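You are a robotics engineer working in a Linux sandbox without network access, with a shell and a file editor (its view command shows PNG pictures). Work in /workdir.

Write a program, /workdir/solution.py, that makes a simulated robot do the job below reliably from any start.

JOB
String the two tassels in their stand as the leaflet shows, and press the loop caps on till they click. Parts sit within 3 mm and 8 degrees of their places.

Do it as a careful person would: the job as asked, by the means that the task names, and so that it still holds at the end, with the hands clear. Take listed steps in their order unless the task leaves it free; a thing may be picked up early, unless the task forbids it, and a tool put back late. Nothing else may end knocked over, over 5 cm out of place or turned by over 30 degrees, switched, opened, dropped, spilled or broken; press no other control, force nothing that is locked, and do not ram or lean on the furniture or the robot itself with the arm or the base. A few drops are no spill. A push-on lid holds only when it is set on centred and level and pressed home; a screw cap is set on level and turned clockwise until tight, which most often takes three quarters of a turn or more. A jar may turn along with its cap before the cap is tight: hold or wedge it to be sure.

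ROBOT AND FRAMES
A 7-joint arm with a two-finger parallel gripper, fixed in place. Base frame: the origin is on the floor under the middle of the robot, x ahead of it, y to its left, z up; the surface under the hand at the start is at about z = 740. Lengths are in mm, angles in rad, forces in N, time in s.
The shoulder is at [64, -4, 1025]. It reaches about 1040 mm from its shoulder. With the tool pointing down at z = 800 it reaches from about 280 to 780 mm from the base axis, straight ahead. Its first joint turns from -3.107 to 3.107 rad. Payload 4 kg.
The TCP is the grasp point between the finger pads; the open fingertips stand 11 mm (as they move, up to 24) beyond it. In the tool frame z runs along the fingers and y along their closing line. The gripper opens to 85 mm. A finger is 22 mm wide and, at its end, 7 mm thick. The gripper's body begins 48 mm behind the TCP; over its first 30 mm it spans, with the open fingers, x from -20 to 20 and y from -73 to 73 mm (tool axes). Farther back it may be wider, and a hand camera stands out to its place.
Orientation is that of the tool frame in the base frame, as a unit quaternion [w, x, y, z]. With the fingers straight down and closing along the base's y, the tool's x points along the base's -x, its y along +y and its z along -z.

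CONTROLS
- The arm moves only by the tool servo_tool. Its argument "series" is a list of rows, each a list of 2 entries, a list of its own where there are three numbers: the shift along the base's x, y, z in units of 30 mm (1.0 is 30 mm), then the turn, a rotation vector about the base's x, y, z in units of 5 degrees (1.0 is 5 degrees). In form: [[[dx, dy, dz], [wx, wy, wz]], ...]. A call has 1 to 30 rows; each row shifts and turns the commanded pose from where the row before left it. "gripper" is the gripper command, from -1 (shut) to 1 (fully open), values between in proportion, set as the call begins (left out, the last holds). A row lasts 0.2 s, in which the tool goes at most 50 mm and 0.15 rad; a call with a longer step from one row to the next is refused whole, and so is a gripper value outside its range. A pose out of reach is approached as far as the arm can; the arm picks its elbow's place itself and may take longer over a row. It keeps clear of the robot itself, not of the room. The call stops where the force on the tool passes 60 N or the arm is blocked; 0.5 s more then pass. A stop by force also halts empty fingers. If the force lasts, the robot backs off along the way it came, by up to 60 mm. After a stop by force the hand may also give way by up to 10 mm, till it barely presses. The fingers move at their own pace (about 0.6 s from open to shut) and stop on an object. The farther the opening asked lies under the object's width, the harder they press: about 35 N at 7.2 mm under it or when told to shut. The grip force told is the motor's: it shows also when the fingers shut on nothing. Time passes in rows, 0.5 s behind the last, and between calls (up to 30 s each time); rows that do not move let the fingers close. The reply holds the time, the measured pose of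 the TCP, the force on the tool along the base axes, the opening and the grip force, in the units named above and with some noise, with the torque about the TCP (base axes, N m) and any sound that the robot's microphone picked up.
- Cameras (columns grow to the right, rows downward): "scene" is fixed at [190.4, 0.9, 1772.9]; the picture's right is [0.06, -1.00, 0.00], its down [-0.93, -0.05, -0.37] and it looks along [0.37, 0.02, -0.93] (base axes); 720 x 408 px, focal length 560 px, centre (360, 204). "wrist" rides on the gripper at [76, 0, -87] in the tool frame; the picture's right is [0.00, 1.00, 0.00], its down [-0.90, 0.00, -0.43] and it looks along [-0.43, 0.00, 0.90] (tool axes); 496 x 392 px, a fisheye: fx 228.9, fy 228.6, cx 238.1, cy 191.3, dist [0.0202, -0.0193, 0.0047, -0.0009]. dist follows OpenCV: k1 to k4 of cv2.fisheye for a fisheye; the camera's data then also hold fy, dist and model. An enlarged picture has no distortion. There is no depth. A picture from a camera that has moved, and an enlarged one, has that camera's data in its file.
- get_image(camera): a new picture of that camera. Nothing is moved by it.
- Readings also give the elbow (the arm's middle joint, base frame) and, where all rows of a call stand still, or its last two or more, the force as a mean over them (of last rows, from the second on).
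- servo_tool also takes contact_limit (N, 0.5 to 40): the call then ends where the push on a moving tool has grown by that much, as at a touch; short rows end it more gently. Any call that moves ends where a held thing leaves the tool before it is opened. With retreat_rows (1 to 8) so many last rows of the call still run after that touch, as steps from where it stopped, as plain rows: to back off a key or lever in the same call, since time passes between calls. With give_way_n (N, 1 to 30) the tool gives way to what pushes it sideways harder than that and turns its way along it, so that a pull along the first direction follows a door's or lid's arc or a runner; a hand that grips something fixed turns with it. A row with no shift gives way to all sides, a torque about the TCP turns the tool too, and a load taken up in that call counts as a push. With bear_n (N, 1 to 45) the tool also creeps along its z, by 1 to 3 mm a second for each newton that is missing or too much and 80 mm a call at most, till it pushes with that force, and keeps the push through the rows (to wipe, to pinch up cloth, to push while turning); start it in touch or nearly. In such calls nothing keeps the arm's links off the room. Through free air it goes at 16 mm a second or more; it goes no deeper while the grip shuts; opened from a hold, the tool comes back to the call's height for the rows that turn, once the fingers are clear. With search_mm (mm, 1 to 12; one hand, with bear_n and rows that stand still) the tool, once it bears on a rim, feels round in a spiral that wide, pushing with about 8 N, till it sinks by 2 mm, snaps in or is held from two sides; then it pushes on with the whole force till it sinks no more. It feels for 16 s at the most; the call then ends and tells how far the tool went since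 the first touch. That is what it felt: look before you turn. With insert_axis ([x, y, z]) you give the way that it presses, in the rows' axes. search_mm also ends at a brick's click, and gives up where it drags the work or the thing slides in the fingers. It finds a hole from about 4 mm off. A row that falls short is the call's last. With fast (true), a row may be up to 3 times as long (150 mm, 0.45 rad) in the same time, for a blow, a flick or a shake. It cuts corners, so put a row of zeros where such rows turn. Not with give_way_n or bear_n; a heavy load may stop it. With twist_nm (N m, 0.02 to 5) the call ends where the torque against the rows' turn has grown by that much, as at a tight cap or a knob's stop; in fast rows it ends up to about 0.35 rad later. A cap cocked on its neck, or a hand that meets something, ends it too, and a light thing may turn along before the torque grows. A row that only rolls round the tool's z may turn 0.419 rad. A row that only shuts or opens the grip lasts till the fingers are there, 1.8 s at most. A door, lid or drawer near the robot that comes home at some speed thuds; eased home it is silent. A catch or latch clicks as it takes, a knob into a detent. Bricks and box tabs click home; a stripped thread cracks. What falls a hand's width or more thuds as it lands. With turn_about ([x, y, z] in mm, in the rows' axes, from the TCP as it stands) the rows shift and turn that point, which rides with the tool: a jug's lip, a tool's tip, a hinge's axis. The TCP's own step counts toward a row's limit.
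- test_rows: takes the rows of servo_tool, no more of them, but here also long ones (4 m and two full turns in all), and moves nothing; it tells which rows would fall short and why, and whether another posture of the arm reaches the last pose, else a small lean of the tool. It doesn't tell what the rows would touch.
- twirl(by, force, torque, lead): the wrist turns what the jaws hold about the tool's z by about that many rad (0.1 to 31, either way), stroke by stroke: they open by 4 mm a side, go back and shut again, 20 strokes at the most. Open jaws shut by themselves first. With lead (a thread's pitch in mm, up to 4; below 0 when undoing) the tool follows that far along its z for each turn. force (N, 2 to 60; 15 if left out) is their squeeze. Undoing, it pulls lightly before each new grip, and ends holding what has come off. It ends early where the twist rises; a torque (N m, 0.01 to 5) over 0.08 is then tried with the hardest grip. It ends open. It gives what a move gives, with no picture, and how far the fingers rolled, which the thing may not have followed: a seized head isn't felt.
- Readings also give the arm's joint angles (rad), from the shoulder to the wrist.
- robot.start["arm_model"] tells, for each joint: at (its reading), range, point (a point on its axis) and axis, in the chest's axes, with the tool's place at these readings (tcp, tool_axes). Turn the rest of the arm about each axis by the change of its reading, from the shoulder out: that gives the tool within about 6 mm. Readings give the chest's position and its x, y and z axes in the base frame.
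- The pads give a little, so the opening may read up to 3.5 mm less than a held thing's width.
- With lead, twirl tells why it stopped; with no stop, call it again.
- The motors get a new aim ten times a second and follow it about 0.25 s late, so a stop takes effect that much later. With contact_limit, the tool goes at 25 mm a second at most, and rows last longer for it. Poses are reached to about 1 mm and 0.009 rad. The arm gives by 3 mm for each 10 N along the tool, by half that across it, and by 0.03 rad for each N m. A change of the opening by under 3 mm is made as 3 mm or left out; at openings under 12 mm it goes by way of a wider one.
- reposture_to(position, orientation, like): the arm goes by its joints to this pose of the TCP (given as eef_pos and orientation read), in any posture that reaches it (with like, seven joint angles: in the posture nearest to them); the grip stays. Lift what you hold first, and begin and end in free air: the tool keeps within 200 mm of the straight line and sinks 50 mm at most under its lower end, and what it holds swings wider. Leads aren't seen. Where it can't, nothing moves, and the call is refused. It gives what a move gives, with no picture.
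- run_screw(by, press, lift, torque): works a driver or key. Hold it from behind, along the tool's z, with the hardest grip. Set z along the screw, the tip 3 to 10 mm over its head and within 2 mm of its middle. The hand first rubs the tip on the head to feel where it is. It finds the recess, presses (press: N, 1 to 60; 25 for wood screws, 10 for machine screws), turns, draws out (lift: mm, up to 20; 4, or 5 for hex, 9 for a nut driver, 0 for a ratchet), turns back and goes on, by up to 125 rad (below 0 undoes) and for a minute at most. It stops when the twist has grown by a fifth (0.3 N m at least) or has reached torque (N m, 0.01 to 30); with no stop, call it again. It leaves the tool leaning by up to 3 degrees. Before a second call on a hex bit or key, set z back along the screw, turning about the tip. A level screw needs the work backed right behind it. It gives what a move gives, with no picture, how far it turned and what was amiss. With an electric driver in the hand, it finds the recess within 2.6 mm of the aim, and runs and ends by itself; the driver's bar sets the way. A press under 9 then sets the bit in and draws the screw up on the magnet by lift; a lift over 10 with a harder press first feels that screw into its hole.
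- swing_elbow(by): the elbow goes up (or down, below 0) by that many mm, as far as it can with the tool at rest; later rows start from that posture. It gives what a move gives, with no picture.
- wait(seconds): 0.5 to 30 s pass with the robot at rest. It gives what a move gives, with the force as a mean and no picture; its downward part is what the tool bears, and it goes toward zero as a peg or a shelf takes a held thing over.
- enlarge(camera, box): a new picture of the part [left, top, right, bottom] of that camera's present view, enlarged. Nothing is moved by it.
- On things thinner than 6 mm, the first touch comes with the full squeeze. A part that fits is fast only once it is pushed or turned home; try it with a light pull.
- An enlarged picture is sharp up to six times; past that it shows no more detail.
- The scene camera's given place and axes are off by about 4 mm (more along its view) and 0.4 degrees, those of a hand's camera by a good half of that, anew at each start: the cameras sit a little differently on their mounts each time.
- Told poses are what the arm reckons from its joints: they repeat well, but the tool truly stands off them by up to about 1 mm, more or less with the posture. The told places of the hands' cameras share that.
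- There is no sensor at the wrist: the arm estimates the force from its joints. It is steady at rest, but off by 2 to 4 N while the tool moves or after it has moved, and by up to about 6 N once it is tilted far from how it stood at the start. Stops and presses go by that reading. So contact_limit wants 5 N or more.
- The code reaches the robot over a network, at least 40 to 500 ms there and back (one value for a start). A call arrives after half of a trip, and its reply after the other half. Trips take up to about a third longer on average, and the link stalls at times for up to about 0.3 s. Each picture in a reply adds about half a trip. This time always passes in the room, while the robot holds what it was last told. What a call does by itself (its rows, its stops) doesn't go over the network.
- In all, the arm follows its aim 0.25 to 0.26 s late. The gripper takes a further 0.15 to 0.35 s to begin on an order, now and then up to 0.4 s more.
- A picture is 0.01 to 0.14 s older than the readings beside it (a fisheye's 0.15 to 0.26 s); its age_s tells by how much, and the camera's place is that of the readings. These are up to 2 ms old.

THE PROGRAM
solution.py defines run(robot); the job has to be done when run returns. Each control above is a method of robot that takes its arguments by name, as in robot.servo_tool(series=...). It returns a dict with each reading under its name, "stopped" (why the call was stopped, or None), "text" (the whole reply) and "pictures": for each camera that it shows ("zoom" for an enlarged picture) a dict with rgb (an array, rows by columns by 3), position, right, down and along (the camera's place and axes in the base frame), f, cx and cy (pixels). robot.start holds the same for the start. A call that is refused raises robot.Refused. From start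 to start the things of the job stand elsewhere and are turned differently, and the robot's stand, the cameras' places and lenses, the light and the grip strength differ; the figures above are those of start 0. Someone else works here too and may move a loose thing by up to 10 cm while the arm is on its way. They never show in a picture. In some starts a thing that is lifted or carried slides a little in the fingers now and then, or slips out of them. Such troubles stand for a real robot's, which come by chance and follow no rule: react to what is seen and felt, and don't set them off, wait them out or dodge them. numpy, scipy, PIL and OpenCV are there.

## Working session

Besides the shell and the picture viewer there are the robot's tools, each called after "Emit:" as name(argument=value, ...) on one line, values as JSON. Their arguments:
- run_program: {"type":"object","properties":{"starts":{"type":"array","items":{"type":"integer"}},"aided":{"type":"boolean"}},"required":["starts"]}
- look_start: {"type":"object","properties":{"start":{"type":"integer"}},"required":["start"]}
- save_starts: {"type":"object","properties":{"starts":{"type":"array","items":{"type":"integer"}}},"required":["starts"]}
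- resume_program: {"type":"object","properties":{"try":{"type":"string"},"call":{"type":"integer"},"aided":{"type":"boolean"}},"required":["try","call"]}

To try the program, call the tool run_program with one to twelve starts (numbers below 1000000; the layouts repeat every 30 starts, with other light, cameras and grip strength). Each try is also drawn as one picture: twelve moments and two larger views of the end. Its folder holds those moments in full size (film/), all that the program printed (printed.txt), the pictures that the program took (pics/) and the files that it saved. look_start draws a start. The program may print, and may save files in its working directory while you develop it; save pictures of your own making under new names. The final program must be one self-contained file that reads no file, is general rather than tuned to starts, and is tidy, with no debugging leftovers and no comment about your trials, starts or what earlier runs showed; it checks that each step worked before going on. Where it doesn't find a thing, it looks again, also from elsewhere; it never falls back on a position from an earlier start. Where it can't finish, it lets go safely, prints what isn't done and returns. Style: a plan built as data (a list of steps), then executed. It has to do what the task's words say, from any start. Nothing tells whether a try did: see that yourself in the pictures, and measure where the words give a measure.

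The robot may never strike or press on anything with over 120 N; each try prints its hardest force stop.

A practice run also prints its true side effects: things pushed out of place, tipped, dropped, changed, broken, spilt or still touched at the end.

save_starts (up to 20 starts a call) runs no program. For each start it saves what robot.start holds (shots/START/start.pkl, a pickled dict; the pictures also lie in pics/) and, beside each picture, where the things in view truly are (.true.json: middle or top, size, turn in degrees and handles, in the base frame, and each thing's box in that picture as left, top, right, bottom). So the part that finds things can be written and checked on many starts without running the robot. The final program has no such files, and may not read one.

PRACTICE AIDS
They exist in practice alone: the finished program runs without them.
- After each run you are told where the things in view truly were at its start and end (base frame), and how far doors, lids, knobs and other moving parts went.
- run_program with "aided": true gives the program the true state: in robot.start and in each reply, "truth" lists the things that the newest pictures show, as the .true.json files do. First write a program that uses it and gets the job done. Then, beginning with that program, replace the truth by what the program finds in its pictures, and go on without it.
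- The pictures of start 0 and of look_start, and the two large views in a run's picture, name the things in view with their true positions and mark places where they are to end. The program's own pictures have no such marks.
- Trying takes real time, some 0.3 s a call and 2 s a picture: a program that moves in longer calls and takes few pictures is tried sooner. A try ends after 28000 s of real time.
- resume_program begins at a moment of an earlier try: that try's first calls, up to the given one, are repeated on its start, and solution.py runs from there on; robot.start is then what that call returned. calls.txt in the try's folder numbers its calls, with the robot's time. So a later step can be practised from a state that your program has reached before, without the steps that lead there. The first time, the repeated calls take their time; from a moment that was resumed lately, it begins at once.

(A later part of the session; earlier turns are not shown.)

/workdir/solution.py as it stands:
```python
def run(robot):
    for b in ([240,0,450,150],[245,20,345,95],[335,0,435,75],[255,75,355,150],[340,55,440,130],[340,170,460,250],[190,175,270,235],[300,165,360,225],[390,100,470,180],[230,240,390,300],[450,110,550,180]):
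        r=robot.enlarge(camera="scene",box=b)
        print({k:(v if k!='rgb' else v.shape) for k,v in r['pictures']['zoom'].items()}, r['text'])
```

View /workdir/a.png

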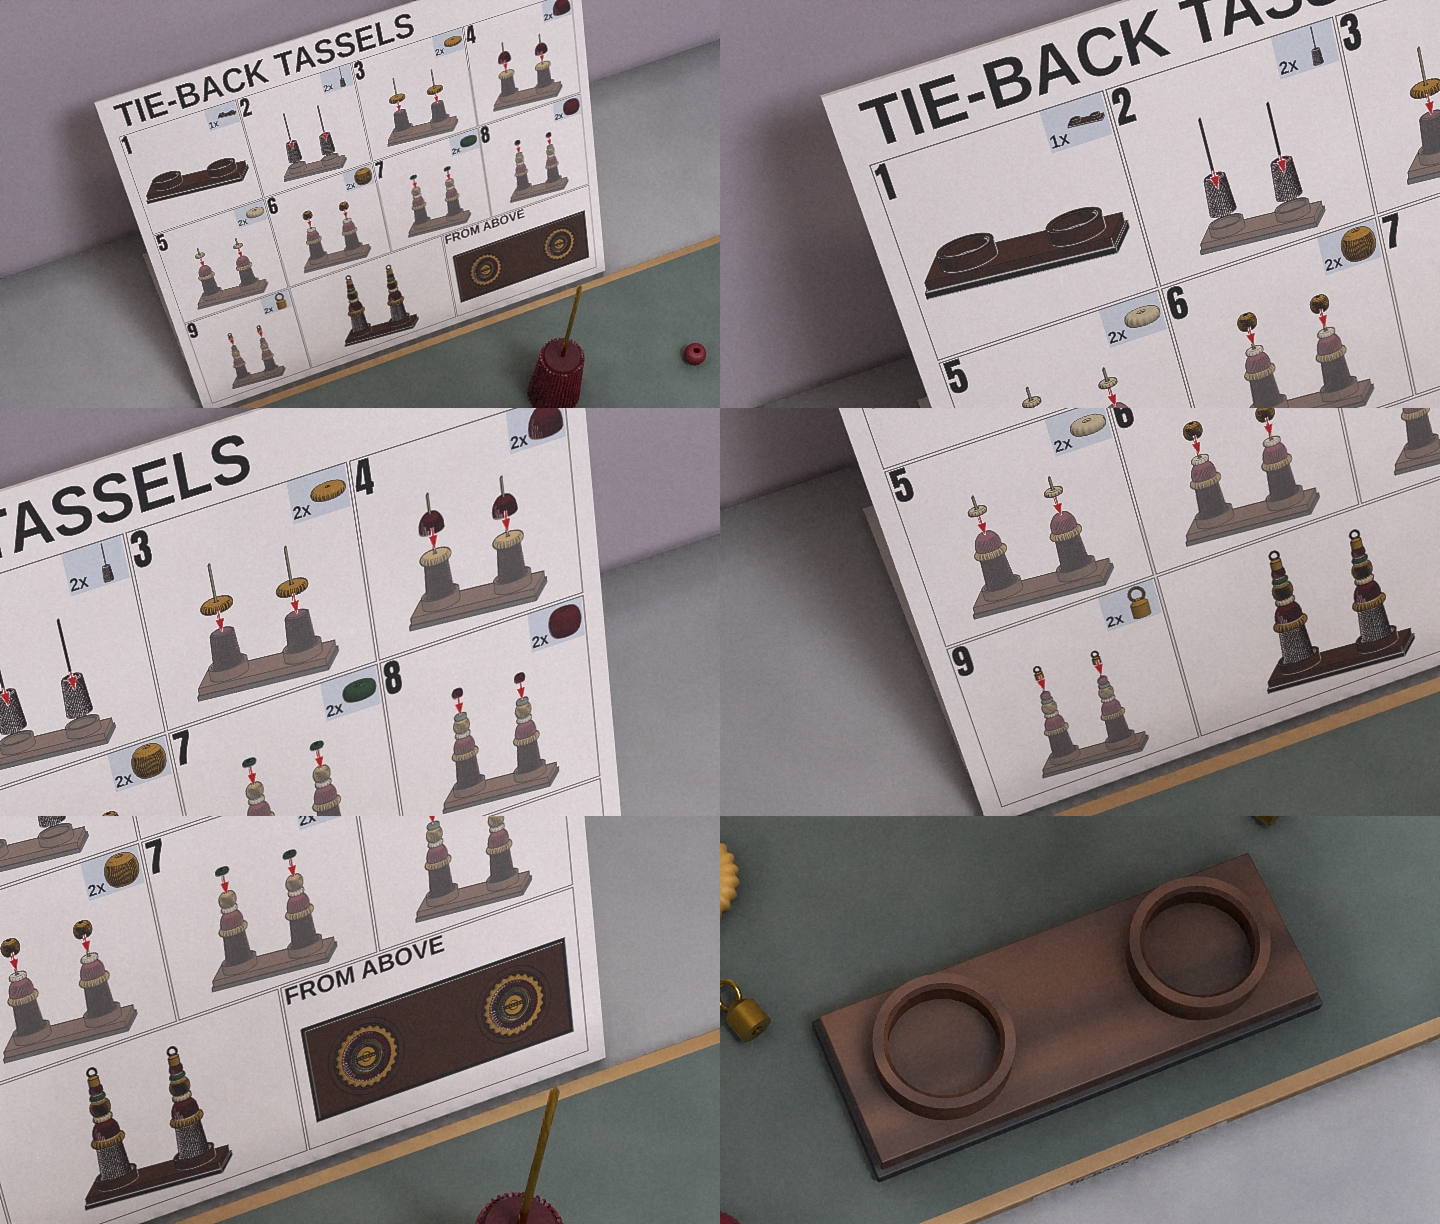

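View /workdir/b.png

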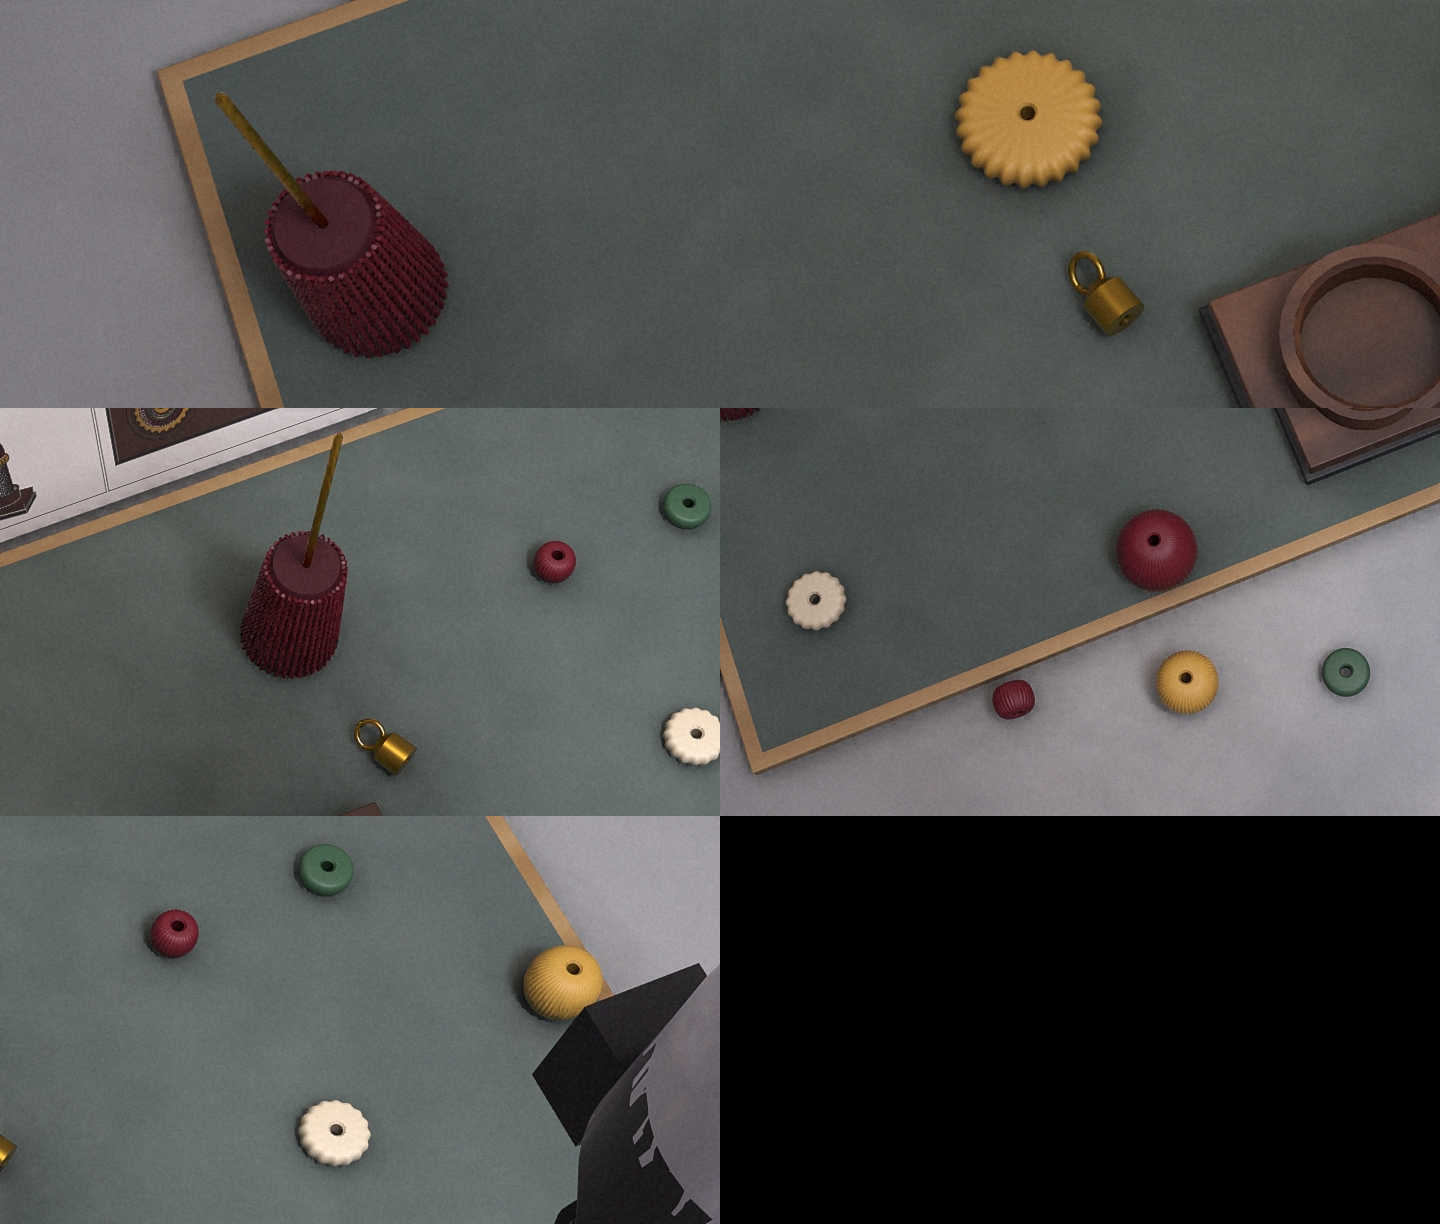

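```bash
cd /workdir; python3 -c "
import json,pickle,numpy as np
for s in range(20):
    d=pickle.load(open(f'shots/{s}/start.pkl','rb'))
    T={}
    for c in ('scene','wrist'):
        for t in json.load(open(f'shots/{s}/pics/000_{c}.true.json'))['things']:
            T[(t['name'],tuple(t['centre']))]=t
    w=d['pictures']['wrist'];sc=d['pictures']['scene']
    print(s,d['eef_pos'],d['chest position'][2],d['arm_model']['point'][0],len({(t['name'],tuple(t['size'])) for t in T.values()}),[t['foot_top_z'][1]-t['foot_top_z'][0] for t in T.values() if t['name']=='loop cap'],sorted({t['foot_top_z'][0] for t in T.values() if t['tilt']==0}),w['f'],(w['position']-d['eef_pos']).round(0),sc['position'].round(),sc['f'])
"
mkdir -p dev; cat > dev/lib0.py <<'E'
import numpy as np, cv2, pickle
from scipy.spatial.transform import Rotation as Rot
def ori(az,tilt):
    a,t=np.radians(az),np.radians(tilt)
    z=np.array([np.sin(t)*np.cos(a),np.sin(t)*np.sin(a),-np.cos(t)]);x=np.array([np.cos(t)*np.cos(a),np.cos(t)*np.sin(a),np.sin(t)])
    return np.column_stack([x,np.cross(z,x),z])
def project(c,P):
    d=np.atleast_2d(P)-c['position'];x,y,z=d@c['right'],d@c['down'],d@c['along']
    if c.get('model')=='fisheye':
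        r=np.hypot(x,y)+1e-9;th=np.arctan2(r,z);k=c['dist'];td=th*(1+k[0]*th**2+k[1]*th**4+k[2]*th**6+k[3]*th**8)
        return np.stack([c['cx']+c['f']*td*x/r,c['cy']+c['fy']*td*y/r],-1)
    return np.stack([c['cx']+c['f']*x/z,c['cy']+c['f']*y/z],-1)
class A:
    def __init__(s,robot):
        s.r=robot;s.log=[];s.upd(robot.start);s.truth=robot.start.get('truth');s.w0=robot.start['pictures'].get('wrist')
    def upd(s,r):
        if 'eef_pos' in r:
            s.last=r;s.p=np.array(r['eef_pos']);q=r['orientation'];s.R=Rot.from_quat([*q[1:],q[0]]).as_matrix()
        return r
    def go(s,p,R=None,step=45,rs=.14,v=True,hold=0,**k):
        R=s.R if R is None else R
        d=np.array(p)-s.p;w=Rot.from_matrix(R@s.R.T).as_rotvec()
        n=int(max(1,np.ceil(np.linalg.norm(d)/step),np.ceil(np.linalg.norm(w)/rs)))
        rows=[[list(d/n/30),list(np.degrees(w)/n/5)]]*n+[[[0,0,0],[0,0,0]]]*hold
        for i in range(0,len(rows),30):
            r=s.upd(s.r.servo_tool(series=rows[i:i+30],**k))
            if r['stopped']:break
        if v:print('go',np.round(p,1),'err',(s.p-p).round(2),np.degrees(Rot.from_matrix(s.R@R.T).as_rotvec()).round(2),'F',r['wrist_force'],'j',r['joint angles'],r['stopped'],r['clock'],list(r['pictures']))
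        return r
    def grip(s,mm,n=1):
        r=s.upd(s.r.servo_tool(series=[[[0,0,0],[0,0,0]]]*n,gripper=float(np.clip(mm/42.5-1,-1,1))));print('grip',mm,r['opening'],r['grasp_force'],r['wrist_force'],r['clock']);return r
    def keep(s,r,cam,tag):
        c=r['pictures'][cam];s.log.append(dict(tag=tag,cam=c,p=s.p,R=s.R,opening=s.last['opening'],truth=r.get('truth'),j=s.last['joint angles']));return c
    def img(s,cam='wrist',tag=''):
        r=s.upd(s.r.get_image(camera=cam));s.truth=r.get('truth');return s.keep(r,cam,tag)
    def zoom(s,cam,box,tag=''):
        return s.keep(s.upd(s.r.enlarge(camera=cam,box=[float(b) for b in box])),'zoom',tag)
    def save(s):
        pickle.dump(s.log,open('log.pkl','wb'))
E
cat dev/lib0.py > solution.py; cat >> solution.py <<'E'
def run(robot):
    a=A(robot);sc=robot.start['pictures']['scene']
    print(robot.start['joint angles'])
    sg=np.sign(robot.start['joint angles'][6])
    a.go([450,0,1080],ori(90*sg,0))
    a.go([450,-150,1000],ori(0,0))
    print(a.last['text'])
    def zs(tag):
        u=project(sc,a.p-a.R[:,2]*90)[0];a.zoom('scene',[u[0]-140,max(0,u[1]-80),u[0]+140,max(0,u[1]-80)+160],tag)
    a.go([420,-50,850],ori(0,0));a.go([420,-50,850],ori(0,0));a.go([420,-50,850],ori(0,0),hold=3)
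    zs('s0');a.img(tag='w')
    for o in (85,60,40,20,0):
        a.grip(o);c=a.zoom('wrist',[138,170,338,330],f'o{o}');print({k:(v if k!='rgb' else v.shape) for k,v in c.items()})
    zs('s1')
    a.go([420,-50,850],ori(70,0));zs('s2');a.grip(85);zs('s3')
    a.go([420,-50,850],ori(45,41));zs('s4');a.img(tag='w2')
    for d in (.3,.3,.3,-.3,-.3,1):
        a.go(a.p+[d,0,0],ori(45,41))
    print(robot.test_rows(series=[[[20,0,0],[0,0,0]]]))
    print(robot.test_rows(series=[[[2,0,0],[0,0,0]]]))
    a.save()
E
```

```text
0 [357.3, 289.5, 1095.4] 1024.9 [60.0, 0.0, -128.4] 8 [26.0, 25.0] [740.0, 749.0] 228.9 [-76.  -0.  88.] [1.900e+02 1.000e+00 1.773e+03] 560.5
1 [395.7, -202.6, 1101.6] 1024.9 [60.0, 0.0, -128.4] 8 [25.0, 25.0] [740.0, 749.0] 228.9 [-76.  -0.  87.] [ 257.  163. 1794.] 449.3
2 [352.2, 299.2, 1090.6] 1024.6 [60.0, 0.0, -128.4] 8 [25.0, 25.0] [740.0, 749.0] 228.9 [-76.  -1.  88.] [ 353.  179. 1761.] 503.9
3 [424.1, 259.8, 1085.1] 1024.7 [60.0, 0.0, -128.4] 8 [20.0, 25.0] [740.0, 749.0] 228.9 [-76.  -1.  88.] [ 311. -783. 1378.] 402.4
4 [424.2, 297.7, 1070.7] 1024.7 [60.0, 0.0, -128.4] 8 [26.0, 25.0] [740.0, 749.0] 228.9 [-75.  -1.  87.] [ 174.  327. 2180.] 535.7
5 [510.5, 143.6, 1003.7] 1024.9 [60.0, 0.0, -128.4] 8 [24.0, 25.0] [740.0, 749.0] 228.9 [-76.  -1.  87.] [ 375.   36. 1768.] 560.5
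6 [434.9, 149.6, 1015.6] 1024.8 [60.0, 0.0, -128.4] 8 [20.0, 25.0] [740.0, 749.0] 228.9 [-76.  -0.  87.] [ 345.  -37. 1815.] 538.2
7 [35.8, -458.3, 1043.7] 1024.7 [60.0, 0.0, -128.4] 8 [20.0, 25.0] [740.0, 749.0] 228.9 [-76.  -1.  88.] [ 234. -129. 1835.] 560.5
8 [477.0, 260.7, 1013.0] 1024.8 [60.0, 0.0, -128.4] 8 [20.0, 26.0] [740.0, 749.0] 228.9 [-75.  -0.  87.] [ 315. -333. 1804.] 354.7
9 [312.4, 337.9, 1078.5] 1024.8 [60.0, 0.0, -128.4] 8 [24.0, 25.0] [749.0] 228.9 [-76.  -1.  88.] [ 332.  -88. 1885.] 475.9
10 [264.6, -376.0, 1073.1] 1024.8 [60.0, 0.0, -128.4] 8 [25.0, 25.0] [740.0, 749.0] 228.9 [-76.  -1.  88.] [ 211.   76. 1841.] 537.2
11 [443.4, -234.7, 1056.9] 1024.9 [60.0, 0.0, -128.4] 8 [24.0, 25.0] [740.0, 749.0] 228.9 [-76.  -1.  87.] [ 205. -208. 2175.] 560.5
12 [484.4, -154.8, 1041.3] 1024.9 [60.0, 0.0, -128.4] 8 [25.0, 25.0] [740.0, 749.0] 228.9 [-76.  -0.  88.] [ 330.  213. 1853.] 361.1
13 [485.4, 129.4, 1051.2] 1025.0 [60.0, 0.0, -128.4] 8 [24.0, 25.0] [740.0, 749.0] 228.9 [-76.  -1.  88.] [ 346. -570. 1472.] 429.2
14 [421.6, -183.3, 1081.1] 1024.8 [60.0, 0.0, -128.4] 8 [24.0, 25.0] [740.0, 749.0] 228.9 [-76.  -1.  88.] [ 458. -168. 1804.] 517.8
15 [529.2, -123.4, 991.9] 1024.7 [60.0, 0.0, -128.4] 8 [20.0, 26.0] [740.0, 749.0] 228.9 [-76.  -0.  88.] [ 179.  367. 1798.] 458.8
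16 [307.0, 342.4, 1063.4] 1024.8 [60.0, 0.0, -128.4] 8 [20.0, 25.0] [740.0, 749.0] 228.9 [-76.  -1.  87.] [ 298.  238. 1859.] 436.8
17 [337.9, -311.3, 1013.6] 1024.8 [60.0, 0.0, -128.4] 8 [20.0, 26.0] [740.0, 749.0] 228.9 [-76.  -1.  87.] [ 377.  -99. 1885.] 494.4
18 [484.1, -52.7, 1081.4] 1024.9 [60.0, 0.0, -128.4] 8 [20.0, 25.0] [740.0, 749.0] 228.9 [-75.  -1.  87.] [ 153.  305. 1785.] 471.8
19 [484.8, -245.7, 1057.7] 1024.8 [60.0, 0.0, -128.4] 8 [24.0, 25.0] [740.0, 749.0] 228.9 [-76.  -0.  88.] [  62.  459. 2123.] 560.5
```

Emit:
run_program(starts=[13], aided=true)

```text
start 13: the program ran to its end; ended at 33 s after 33 calls; force stops 0; side effects: none; picture: runs/004_start13/film.png
truly, at the start (base frame, mm): tassel skirt middle [645.0, 496.0, 841.0], turned -48.0 degrees; ruff middle [664.0, 46.0, 755.0], turned -12.0 degrees; bell mould middle [678.0, 301.0, 763.0], turned -44.0 degrees; collar middle [491.0, 412.0, 753.0], turned 11.0 degrees; ball mould middle [678.0, 229.0, 762.0], turned -136.0 degrees; disc bead middle [491.0, 514.0, 753.0], turned -52.0 degrees; small bead middle [607.0, 272.0, 757.0], turned -76.0 degrees; tassel skirt middle [709.0, -148.0, 841.0], turned -41.0 degrees; ruff middle [619.0, -222.0, 755.0], turned -134.0 degrees; bell mould middle [542.0, -198.0, 763.0], turned -106.0 degrees; collar middle [374.0, -160.0, 744.0], turned 123.0 degrees; ball mould middle [481.0, -91.0, 762.0], turned -45.0 degrees; disc bead middle [619.0, -52.0, 753.0], turned 37.0 degrees; small bead middle [697.0, -234.0, 757.0], turned 3.0 degrees; loop cap middle [405.0, 326.0, 748.0], turned -78.0 degrees; loop cap middle [723.0, 7.0, 757.0], turned -157.0 degrees
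truly, at the end (base frame, mm): tassel skirt middle [645.0, 496.0, 841.0], turned -48.0 degrees; ruff middle [664.0, 46.0, 755.0], turned -12.0 degrees; bell mould middle [678.0, 301.0, 763.0], turned -44.0 degrees; collar middle [491.0, 412.0, 753.0], turned 11.0 degrees; ball mould middle [678.0, 229.0, 762.0], turned -136.0 degrees; disc bead middle [491.0, 514.0, 753.0], turned -52.0 degrees; small bead middle [607.0, 272.0, 757.0], turned -76.0 degrees; tassel skirt middle [709.0, -148.0, 841.0], turned -41.0 degrees; ruff middle [619.0, -222.0, 755.0], turned -134.0 degrees; bell mould middle [542.0, -198.0, 763.0], turned -106.0 degrees; collar middle [374.0, -160.0, 744.0], turned 123.0 degrees; ball mould middle [481.0, -91.0, 762.0], turned -45.0 degrees; disc bead middle [619.0, -52.0, 753.0], turned 37.0 degrees; small bead middle [697.0, -234.0, 757.0], turned 3.0 degrees; loop cap middle [405.0, 326.0, 748.0], turned -78.0 degrees; loop cap middle [723.0, 7.0, 757.0], turned -157.0 degrees
 [736.0, 760.0]}, {'name': 'loop cap', 'centre': [723.0, 7.0, 757.0], 'size': [19.0, 17.0, 32.0], 'yaw': -157.0, 'tilt': 90, 'foot_top_z': [745.0, 770.0]}], 'pictures': {}}
{'stopped': None, 'text': 'every row is in reach', 'every row is in reach': '', 'truth': [{'name': 'tassel skirt', 'centre': [645.0, 496.0, 841.0], 'size': [50.0, 50.0, 184.0], 'yaw': -48.0, 'tilt': 0, 'foot_top_z': [749.0, 933.0]}, {'name': 'ruff', 'centre': [664.0, 46.0, 755.0], 'size': [52.0, 49.0, 13.0], 'yaw': -12.0, 'tilt': 0, 'foot_top_z': [749.0, 762.0]}, {'name': 'bell mould', 'centre': [678.0, 301.0, 763.0], 'size': [42.0, 40.0, 29.0], 'yaw': -44.0, 'tilt': 0, 'foot_top_z': [749.0, 778.0]}, {'name': 'collar', 'centre': [491.0, 412.0, 753.0], 'size': [30.0, 29.0, 9.0], 'yaw': 11.0, 'tilt':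 0, 'foot_top_z': [749.0, 758.0]}, {'name': 'ball mould', 'centre': [678.0, 229.0, 762.0], 'size': [32.0, 30.0, 27.0], 'yaw': -136.0, 'tilt': 0, 'foot_top_z': [749.0, 776.0]}, {'name': 'disc bead', 'centre': [491.0, 514.0, 753.0], 'size': [25.0, 24.0, 9.0], 'yaw': -52.0, 'tilt': 0, 'foot_top_z': [749.0, 758.0]}, {'name': 'small bead', 'centre': [607.0, 272.0, 757.0], 'size': [21.0, 20.0, 16.0], 'yaw': -76.0, 'tilt': 0, 'foot_top_z': [749.0, 765.0]}, {'name': 'tassel skirt', 'centre': [709.0, -148.0, 841.0], 'size': [50.0, 50.0, 184.0], 'yaw': -41.0, 'tilt': 0, 'foot_top_z': [749.0, 933.0]}, {'name': 'ruff', 'centre': [619.0, -222.0, 755.0], 'size': [52.0, 49.0, 13.0], 'yaw': -134.0, 'tilt': 0, 'foot_top_z': [749.0, 762.0]}, {'name': 'bell mould', 'centre': [542.0, -198.0, 763.0], 'size': [42.0, 40.0, 29.0], 'yaw': -106.0, 'tilt': 0, 'foot_top_z': [749.0, 778.0]}, {'name': 'collar', 'centre': [374.0, -160.0, 744.0], 'size': [30.0, 29.0, 9.0], 'yaw': 123.0, 'tilt': 0, 'foot_top_z': [740.0, 749.0]}, {'name': 'ball mould', 'centre': [481.0, -91.0, 762.0], 'size': [32.0, 30.0, 27.0], 'yaw': -45.0, 'tilt': 0, 'foot_top_z': [749.0, 776.0]}, {'name': 'disc bead', 'centre': [619.0, -52.0, 753.0], 'size': [25.0, 24.0, 9.0], 'yaw': 37.0, 'tilt': 0, 'foot_top_z': [749.0, 758.0]}, {'name': 'small bead', 'centre': [697.0, -234.0, 757.0], 'size': [21.0, 20.0, 16.0], 'yaw': 3.0, 'tilt': 0, 'foot_top_z': [749.0, 765.0]}, {'name': 'loop cap', 'centre': [405.0, 326.0, 748.0], 'size': [19.0, 17.0, 32.0], 'yaw': -78.0, 'tilt': 90, 'foot_top_z': [736.0, 760.0]}, {'name': 'loop cap', 'centre': [723.0, 7.0, 757.0], 'size': [19.0, 17.0, 32.0], 'yaw': -157.0, 'tilt': 90, 'foot_top_z': [745.0, 770.0]}], 'pictures': {}}
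```

```bash
cd /workdir; cut -c1-420 runs/004_start13/printed.txt; ls runs/004_start13
cat > dev/sheet.py <<'E'
import sys,pickle,cv2,numpy as np
def sheet(ims,out,cols=3,w=None,labels=None):
    H=max(i.shape[0] for i in ims);W=max(i.shape[1] for i in ims)
    rows=-(-len(ims)//cols);S=np.zeros((rows*H,cols*W,3),np.uint8)
    for k,i in enumerate(ims):
        i=np.ascontiguousarray(i).copy()
        if labels: cv2.putText(i,str(labels[k]),(3,14),0,.5,(0,255,255),1,cv2.LINE_AA)
        S[k//cols*H:k//cols*H+i.shape[0],k%cols*W:k%cols*W+i.shape[1]]=i
    if w and S.shape[1]>w:S=cv2.resize(S,None,fx=w/S.shape[1],fy=w/S.shape[1],interpolation=cv2.INTER_AREA)
    cv2.imwrite(out,S[...,::-1])
if __name__=='__main__':
    import re
    L=[l for l in pickle.load(open(sys.argv[1]+'/log.pkl','rb')) if re.match(sys.argv[2],l['tag'])]
    sheet([l['cam']['rgb'] for l in L],sys.argv[3],int(sys.argv[4]) if len(sys.argv)>4 else 3,1500,[l['tag'] for l in L])
E
python3 dev/sheet.py runs/004_start13 s a.png 2; python3 dev/sheet.py runs/004_start13 '[wo]' b.png 3
```

```text
[-0.361, 0.539, -1.096, 1.415, 0.476, 1.471, 2.419]
go [ 450    0 1080] err [ 0.7 -1.  -0.1] [ 0.24 -0.24  0.  ] F [-2.9, 0.4, -2.8] j [-0.571, 0.262, -0.738, 1.518, 0.175, 1.428, 1.398] None 3.0 []
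go [ 450 -150 1000] err [-1.   0.5 -0.2] [0.46 0.34 0.  ] F [-2.2, -0.8, -1.4] j [-0.634, 0.332, -0.353, 1.634, 0.115, 1.204, 0.257] None 6.2 []
clock: 6.2
eef_pos: [449.0, -149.5, 999.8]
orientation: [-0.004, 1.0, 0.0, -0.003]
wrist_force: [-2.2, -0.8, -1.4]
moment: [0.33, -0.31, 0.23]
opening: 85.3
grasp_force: 0.1
joint angles: [-0.634, 0.332, -0.353, 1.634, 0.115, 1.204, 0.257]
elbow: [166.0, -84.9, 1423.0]
joints allow a turn about the tool's z of: [4.538, -3.84]
chest position: [0.0, -0.1, 1025.0]
chest axes: [[1.0, 0.0, 0.0], [0.0, 1.0, 0.0], [0.0, 0.0, 1.0]]
go [420 -50 850] err [1.  0.2 0.4] [-0.23  0.   -0.11] F [-2.5, 0.0, -1.9] j [-0.375, 0.447, -0.316, 2.054, 0.222, 0.672, -0.086] None 8.6 []
go [420 -50 850] err [-0.5 -0.7 -0.8] [-0.23  0.    0.  ] F [-1.7, 1.2, -2.0] j [-0.379, 0.447, -0.314, 2.059, 0.222, 0.667, -0.084] None 9.5 []
go [420 -50 850] err [-0.1  0.3  0.2] [ 0.23 -0.11  0.  ] F [-1.8, -0.9, -3.9] j [-0.389, 0.445, -0.321, 2.058, 0.213, 0.668, -0.072] None 11.7 []
grip 85 85.3 0.0 [-1.8, -0.7, -3.8] 13.2
{'position': array([495.4, -49.6, 938. ]), 'right': array([-5.0e-04, -1.0e+00, -4.9e-03]), 'down': array([-0.904 , -0.0016,  0.4275]), 'along': array([-0.4275,  0.0046, -0.904 ]), 'f': 461.9, 'cx': 248.2, 'cy': 98.5, 'age_s': 0.22, 'rgb': (496, 496, 3)}
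grip 60 60.0 0.0 [-1.9, -0.7, -3.8] 14.9
{'position': array([495.4, -49.6, 938. ]), 'right': array([-5.0e-04, -1.0e+00, -4.9e-03]), 'down': array([-0.904 , -0.0016,  0.4275]), 'along': array([-0.4275,  0.0046, -0.904 ]), 'f': 461.9, 'cx': 248.2, 'cy': 98.5, 'age_s': 0.241, 'rgb': (496, 496, 3)}
grip 40 40.0 0.1 [-1.9, -0.9, -3.8] 16.7
{'position': array([495.4, -49.6, 938. ]), 'right': array([-6.0e-04, -1.0e+00, -4.9e-03]), 'down': array([-0.904 , -0.0015,  0.4275]), 'along': array([-0.4275,  0.0047, -0.904 ]), 'f': 461.9, 'cx': 248.2, 'cy': 98.5, 'age_s': 0.215, 'rgb': (496, 496, 3)}
grip 20 20.0 0.1 [-2.0, -0.9, -3.7] 18.3
{'position': array([495.4, -49.6, 938. ]), 'right': array([-5.0e-04, -1.0e+00, -4.9e-03]), 'down': array([-0.904 , -0.0016,  0.4275]), 'along': array([-0.4275,  0.0046, -0.904 ]), 'f': 461.9, 'cx': 248.2, 'cy': 98.5, 'age_s': 0.212, 'rgb': (496, 496, 3)}
grip 0 0.0 29.9 [-1.9, -0.9, -3.9] 19.8
{'position': array([495.4, -49.6, 938. ]), 'right': array([-5.0e-04, -1.0e+00, -4.9e-03]), 'down': array([-0.904 , -0.0016,  0.4275]), 'along': array([-0.4275,  0.0046, -0.904 ]), 'f': 461.9, 'cx': 248.2, 'cy': 98.5, 'age_s': 0.219, 'rgb': (496, 496, 3)}
go [420 -50 850] err [-0.4  0.9 -0.3] [0.   0.   0.05] F [-0.1, -1.3, -1.5] j [-0.627, 0.52, -0.667, 2.051, 0.48, 0.728, 0.878] None 22.9 []
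grip 85 85.3 0.0 [-0.1, -0.9, -1.4] 24.8
go [420 -50 850] err [ 0.  -0.1  1. ] [ 0.08 -0.08  0.24] F [-0.2, 1.1, -0.6] j [-1.464, 0.866, -1.084, 2.335, 0.183, 0.173, 1.241] None 27.0 []
go [420.3 -50.1 851. ] err [ 0.1  0.  -0.6] [-0.04 -0.04 -0.21] F [-1.9, -1.8, -1.1] j [-1.461, 0.862, -1.079, 2.339, 0.182, 0.164, 1.236] None 28.6 []
go [420.7 -50.1 850.4] err [-0.3  0.2  0. ] [-0.04 -0.04 -0.21] F [-2.0, -1.7, -1.3] j [-1.461, 0.864, -1.079, 2.339, 0.182, 0.164, 1.236] None 29.5 []
go [420.7 -49.9 850.4] err [-0.1 -0.2  0. ] [0.   0.   0.35] F [-3.1, -0.5, -0.5] j [-1.461, 0.867, -1.08, 2.332, 0.185, 0.175, 1.239] None 30.4 []
go [420.3 -50.1 850.4] err [-0.2  0.3 -0.1] [ 0.02  0.1  -0.16] F [-2.2, -0.2, -1.5] j [-1.461, 0.864, -1.079, 2.339, 0.182, 0.166, 1.236] None 31.2 []
go [419.8 -49.8 850.3] err [ 0.7 -0.4  0.1] [0.   0.   0.35] F [-1.3, -0.1, -2.1] j [-1.461, 0.866, -1.082, 2.332, 0.185, 0.175, 1.239] None 32.1 []
go [421.5 -50.2 850.4] err [-0.4  0.  -0.1] [ 0.1   0.02 -0.28] F [-1.7, -0.4, -1.9] j [-1.459, 0.864, -1.079, 2.335, 0.182, 0.166, 1.236] None 33.0 []
{'stopped': None, 'text': 'would fall short: row 1 (row 1: joint 4 at its end (1 is at the shoulder); short by 110.0 mm and 0.0 rad; no clear posture reaches the last pose from here)', 'would fall short': 'row 1 (row 1: joint 4 at its end (1 is at the shoulder); short by 110.0 mm and 0.0 rad; no clear posture reaches the last pose from here)', 'truth': [{'name': 'tassel skirt', 'centre': [645.0, 496.0, 841.0], 'size'
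{'stopped': None, 'text': 'every row is in reach', 'every row is in reach': '', 'truth': [{'name': 'tassel skirt', 'centre': [645.0, 496.0, 841.0], 'size': [50.0, 50.0, 184.0], 'yaw': -48.0, 'tilt': 0, 'foot_top_z': [749.0, 933.0]}, {'name': 'ruff', 'centre': [664.0, 46.0, 755.0], 'size': [52.0, 49.0, 13.0], 'yaw': -12.0, 'tilt': 0, 'foot_top_z': [749.0, 762.0]}, {'name': 'bell mould', 'centre': [678.0, 301.0, 763.0]
calls.txt
film
film.png
log.pkl
pics
printed.txt
solution.py
```

View /workdir/a.png

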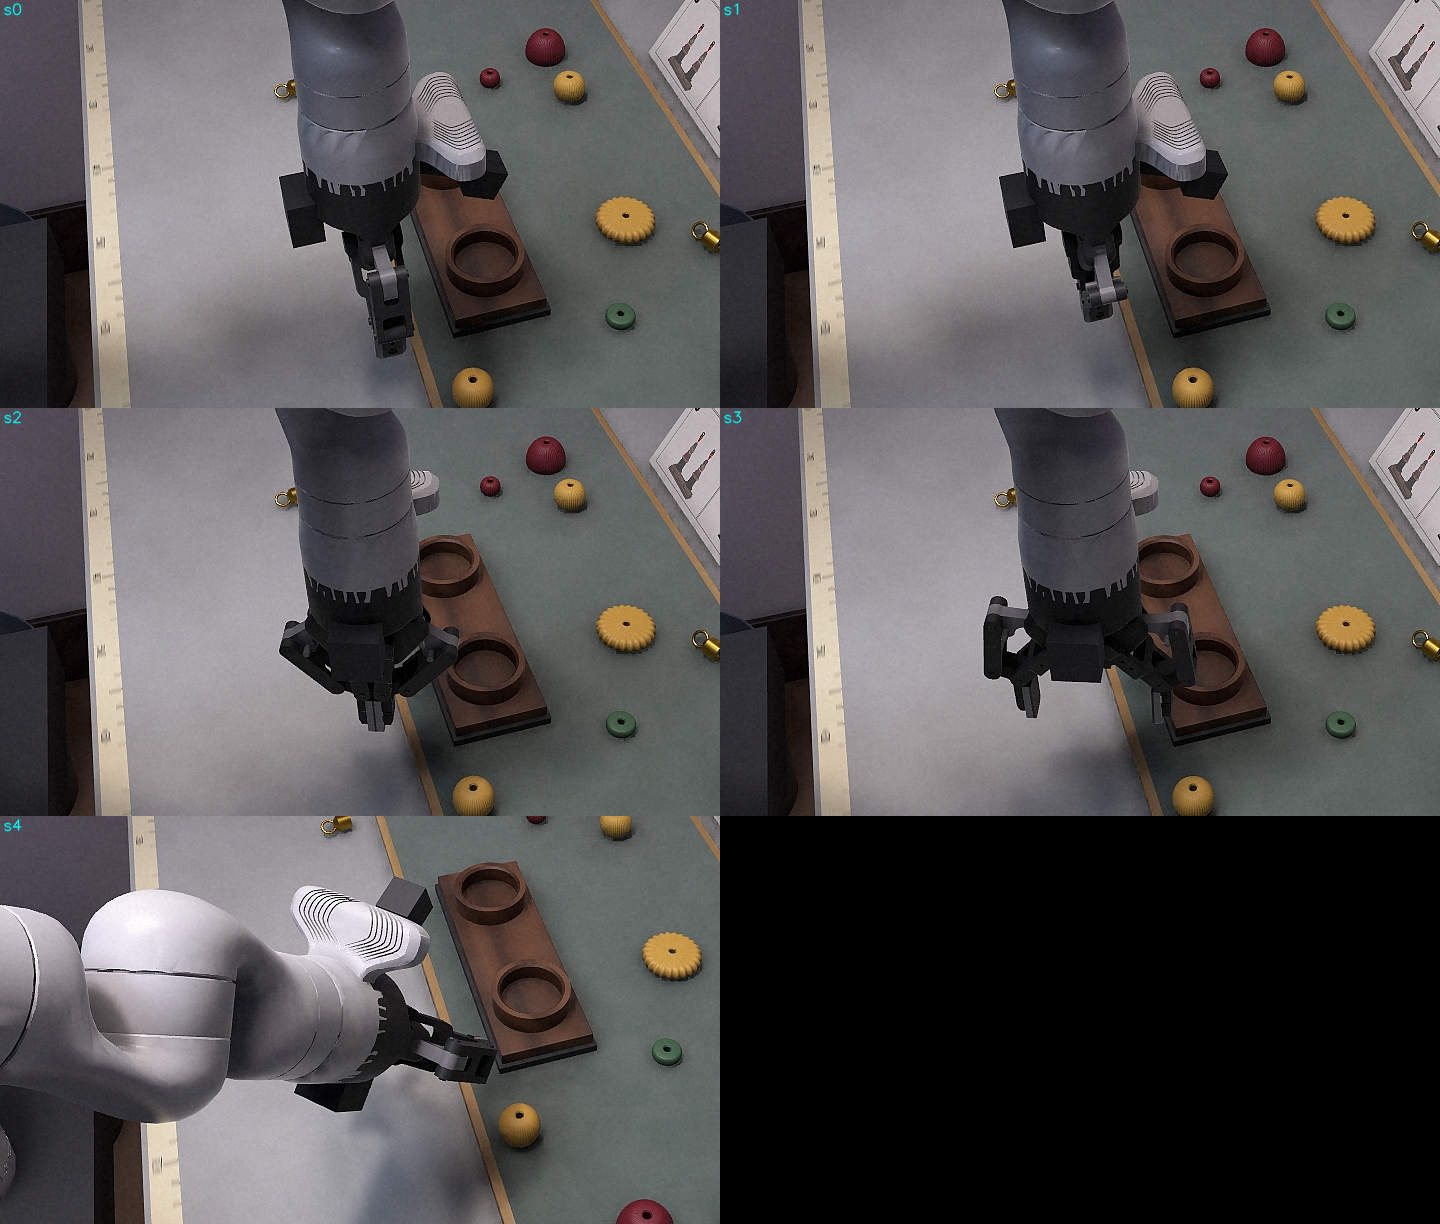

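View /workdir/b.png

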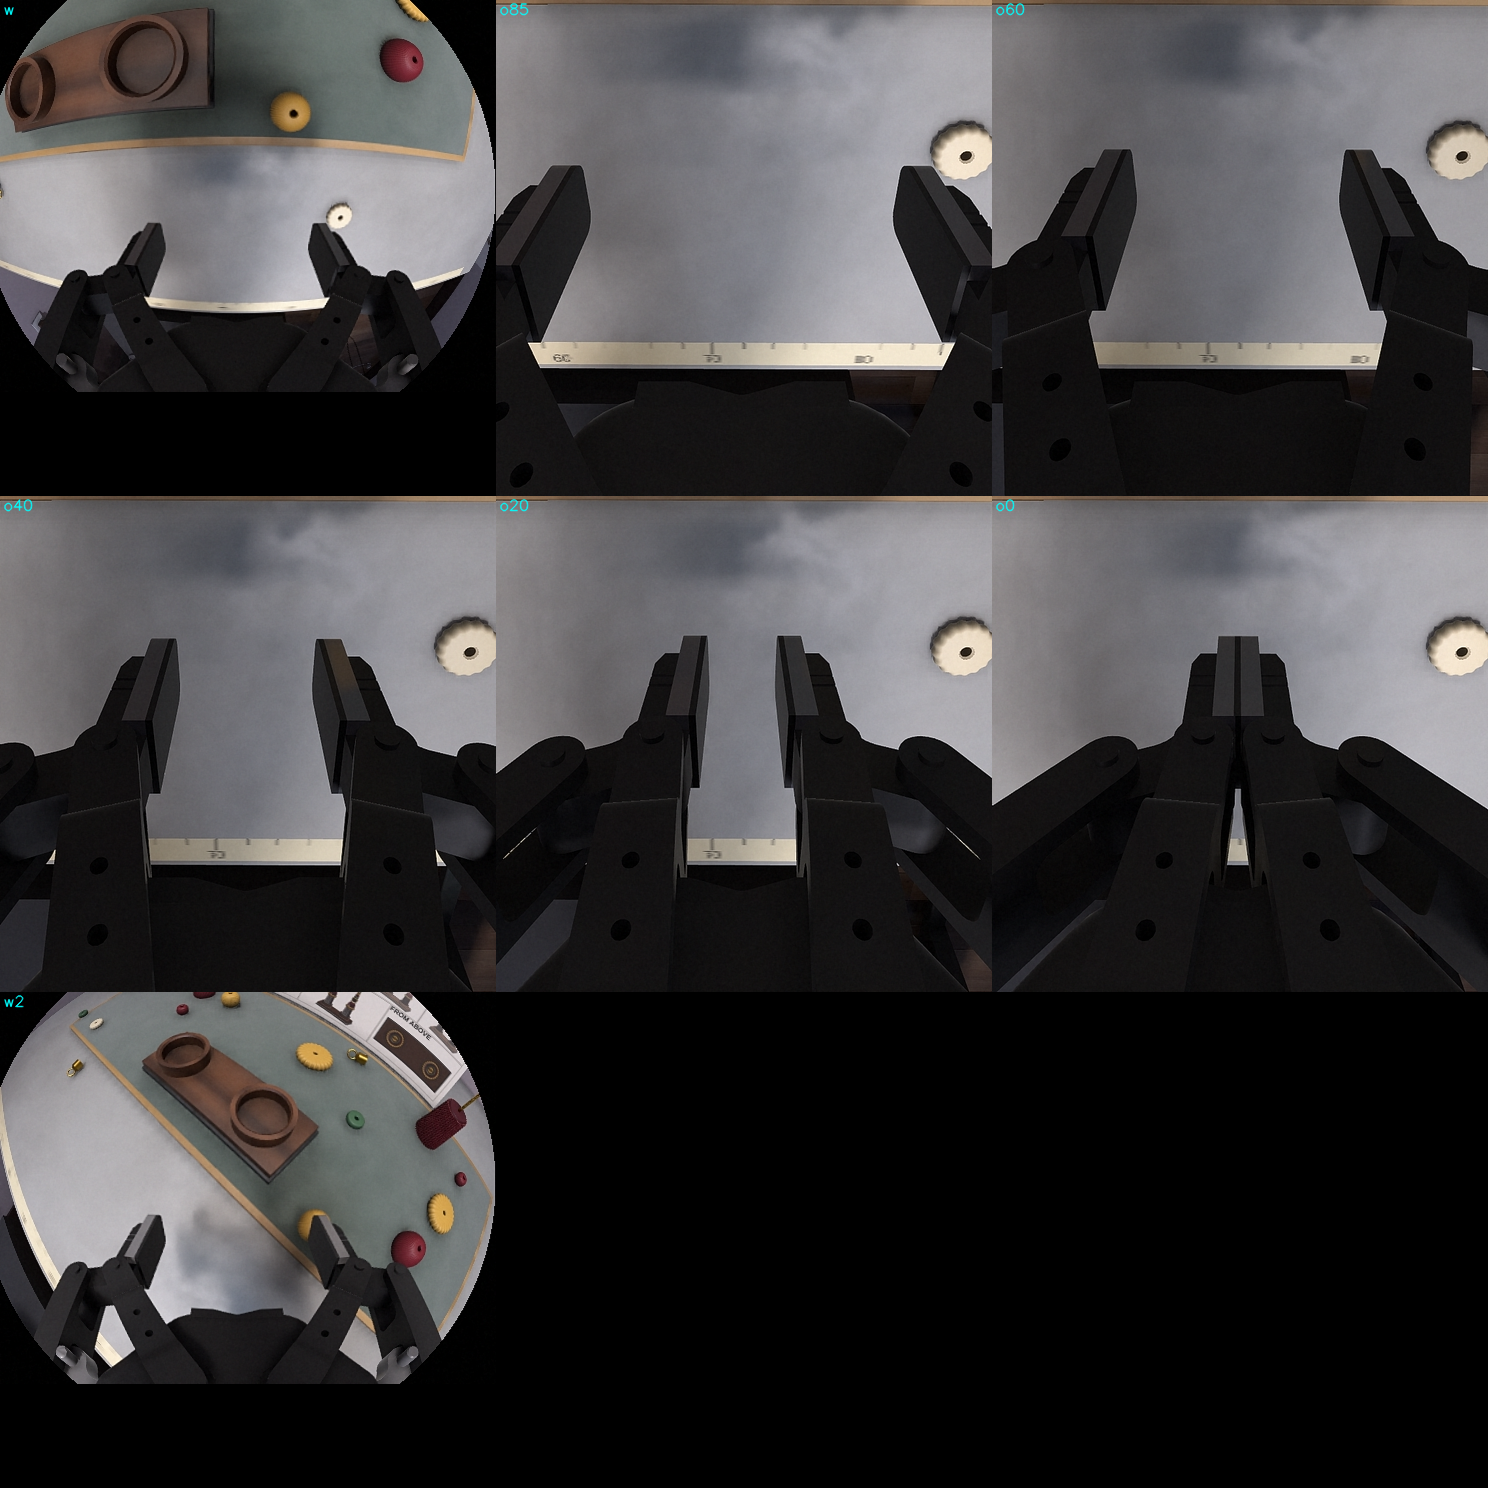

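```bash
cd /workdir; cat >> dev/lib0.py <<'E'
class Kin:
    def __init__(s,st):
        m=st['arm_model'];c=np.array(st['chest position']);s.at=np.array(m['at']);s.rng=np.array(m['range'])
        s.pt=np.array(m['point'])+c;s.ax=np.array(m['axis']);s.ax/=np.linalg.norm(s.ax,axis=1)[:,None];s.tcp=np.array(m['tcp'])+c;s.R0=np.array(m['tool_axes']).T
    def fk(s,q):
        R=np.eye(3);t=np.zeros(3);P=[];W=[];Rs=Rot.from_rotvec(s.ax*(np.array(q)-s.at)[:,None]).as_matrix()
        for i in range(7):
            P.append(R@s.pt[i]+t);W.append(R@s.ax[i]);t=t+R@(s.pt[i]-Rs[i]@s.pt[i]);R=R@Rs[i]
        return R@s.tcp+t,R@s.R0,np.array(P),np.array(W)
    def ik(s,p,R):
        w=p-309.5*R[:,2]-np.array([60,0,1025.]);d=np.linalg.norm(w);a,b=420.8,314.3
        if not 262<d<728:return []
        q1=np.arctan2(w[1],w[0]);q4=np.arccos((d*d-a*a-b*b)/(2*a*b));q2=np.arctan2(np.hypot(w[0],w[1]),w[2])-np.arctan2(b*np.sin(q4),a+b*np.cos(q4))
        F=Rot.from_euler('ZY',[q1,q2+q4]).as_matrix();M=F.T@R@np.diag([-1,-1,1])
        e=Rot.from_matrix(M).as_euler('ZYZ');out=[]
        wr=lambda x:(x+np.pi)%(2*np.pi)-np.pi
        for e in (e,[e[0]+np.pi,-e[1],e[2]+np.pi]):
            q=np.array([q1,q2,0,q4,wr(-e[0]),e[1],wr(-e[2])])
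            if (q>s.rng[:,0]+.05).all() and (q<s.rng[:,1]-.05).all():out.append(q)
        return sorted(out,key=lambda q:abs(q[4])+abs(q[6]))
def rep(a,K,p,R):
    q=K.ik(np.array(p,float),R)[0];x=Rot.from_matrix(R).as_quat()
    r=a.upd(a.r.reposture_to(position=[float(v) for v in p],orientation=[float(x[3]),*map(float,x[:3])],like=[float(v) for v in q]))
    print('rep',q.round(2),r['joint angles'],(a.p-p).round(1),r['clock'],r['stopped'])
def zoom_at(a,P,half,tag):
    c=dict(a.w0);c['position']=a.p+a.R@[75.7,0,-87.5];c['right']=a.R[:,1];c['down']=a.R@[-.9037,0,-.4283];c['along']=a.R@[-.4283,0,.9037]
    u=project(c,P)[0];h=max(41.5,half*229/np.linalg.norm(P-c['position']))
    return a.zoom('wrist',[u[0]-h,u[1]-h,u[0]+h,u[1]+h],tag)
E
cd dev; python3 -c "
from lib0 import *
for s in (0,1,7):
  st=pickle.load(open(f'../shots/{s}/start.pkl','rb'));K=Kin(st)
  print(K.fk(np.zeros(7))[0].round(1),K.fk(np.zeros(7))[1].round(3).tolist(),K.fk(np.zeros(7))[2].round(1).tolist(),K.fk(np.zeros(7))[3].round(2).tolist())
for az,t in ((0,0),(30,41),(-100,41),(170,20)):
  for q in K.ik(np.array([600,100,800.]),ori(az,t)):
    p,R,_,_=K.fk(q);print(q.round(2),p.round(),np.abs(R-ori(az,t)).max().round(3))
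"
cd ..; cat dev/lib0.py > solution.py; cat >> solution.py <<'E'
def run(robot):
    a=A(robot);K=Kin(robot.start);T=robot.start['truth']
    rep(a,K,[560,0,1050],ori(40,41))
    a.go([560,0,980],ori(40,41),hold=3)
    for ax in range(3):
        p0=a.p.copy();c=np.zeros(3)
        for d in [.25]*8+[-.25]*12+[.25]*4:
            v=np.zeros(3);v[ax]=d;c+=v
            r=a.upd(robot.servo_tool(series=[[list(v/30),[0,0,0]]]));e1=a.p-p0-c
            r=a.upd(robot.wait(seconds=.5))
            print(c,e1.round(1),(a.p-p0-c).round(1),r['joint angles'],r['wrist_force'])
    a.go([560,0,1100],ori(40,41))
    for t in T[:7]+T[14:]+[T[13]]:
        P=np.array(t['centre']);az0=np.degrees(np.arctan2(P[1],P[0]-60))
        sk=t['name']=='tassel skirt'
        for k,(tilt,view,dist,daz) in enumerate(((20,0,170,0),(40,30,190,20),(55,55,300,-25),(60,66,400,40),(30,-20,200,-30))):
            if sk:dist+=100 if view<50 else 0
            for da in (0,20,-20,40,-40,60,-60,80,-80):
                az=az0+daz+da;R=ori(az,tilt);cam=P-dist*ori(az,view)[:,2];p=cam-R@[75.7,0,-87.5]
                clear=all(np.hypot(*(p-R[:,2]*s-np.array(o['centre']))[:2])>110 or (p-R[:,2]*s)[2]>1000 for o in T if o['name']=='tassel skirt' for s in (0,80,160,240)) or p[2]>965
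                if clear and K.ik(p,R) and K.ik(np.r_[p[:2],max(p[2],1040)],R):break
            else:print('skip',t['name'],k);continue
            try: rep(a,K,np.r_[p[:2],max(p[2],1040)],R)
            except robot.Refused as e: print('refused',e);continue
            a.go(p,R,hold=3)
            zoom_at(a,P,110 if sk else 34,f"{t['name']}{k}");a.log[-1]['P']=P
            a.go(np.r_[p[:2],max(p[2],1040)],R,v=False)
    a.save()
E
```

```text
[6.0100e+01 1.2000e+00 2.0695e+03] [[-1.0, -0.0, 0.0], [0.0, -1.0, 0.0], [0.0, 0.0, 1.0]] [[60.0, -0.2, 896.5], [60.0, -5.5, 1024.9], [60.0, -11.9, 1235.3], [60.0, -5.6, 1445.6], [60.0, 0.8, 1654.1], [60.0, 1.0, 1760.0], [60.1, 1.1, 1927.4]] [[0.0, 0.0, 1.0], [0.0, 1.0, 0.0], [0.0, 0.0, -1.0], [0.0, 1.0, -0.0], [0.0, -0.0, -1.0], [0.0, 1.0, -0.0], [-0.0, -0.0, -1.0]]
[6.0100e+01 1.4000e+00 2.0695e+03] [[-1.0, 0.0, 0.0], [-0.0, -1.0, 0.0], [0.0, 0.0, 1.0]] [[60.0, 0.0, 896.5], [60.0, -5.4, 1024.9], [60.0, -11.8, 1235.3], [60.0, -5.4, 1445.7], [60.0, 1.0, 1654.0], [60.0, 1.2, 1760.0], [60.1, 1.3, 1927.5]] [[0.0, 0.0, 1.0], [0.0, 1.0, 0.0], [-0.0, 0.0, -1.0], [0.0, 1.0, 0.0], [-0.0, 0.0, -1.0], [-0.0, 1.0, 0.0], [-0.0, -0.0, -1.0]]
[6.0200e+01 1.2000e+00 2.0694e+03] [[-1.0, -0.0, 0.0], [0.0, -1.0, -0.0], [0.0, -0.0, 1.0]] [[60.2, -0.1, 896.3], [60.2, -5.5, 1024.7], [60.2, -11.8, 1235.1], [60.2, -5.5, 1445.5], [60.2, 0.9, 1653.9], [60.2, 1.1, 1759.9], [60.2, 1.3, 1927.4]] [[0.0, 0.0, 1.0], [-0.0, 1.0, 0.0], [-0.0, -0.0, -1.0], [-0.0, 1.0, 0.0], [-0.0, 0.0, -1.0], [-0.0, 1.0, 0.0], [-0.0, 0.0, -1.0]]
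[ 0.18  0.82  0.    1.45  0.    0.87 -0.18] [600. 101. 800.] 0.0
[-0.    0.74  0.    2.14  0.76 -0.5  -0.28] [600. 101. 799.] 0.0
[-0.    0.74  0.    2.14 -2.39  0.5   2.87] [600. 101. 800.] 0.0
[ 0.48  1.14  0.    0.99  0.55  1.51 -2.4 ] [599. 101. 799.] 0.0
[ 0.48  1.14  0.    0.99 -2.59 -1.51  0.74] [600. 101. 800.] 0.0
[ 0.13  1.06  0.    0.97 -0.1   1.45  2.87] [600. 101. 800.] 0.0
```

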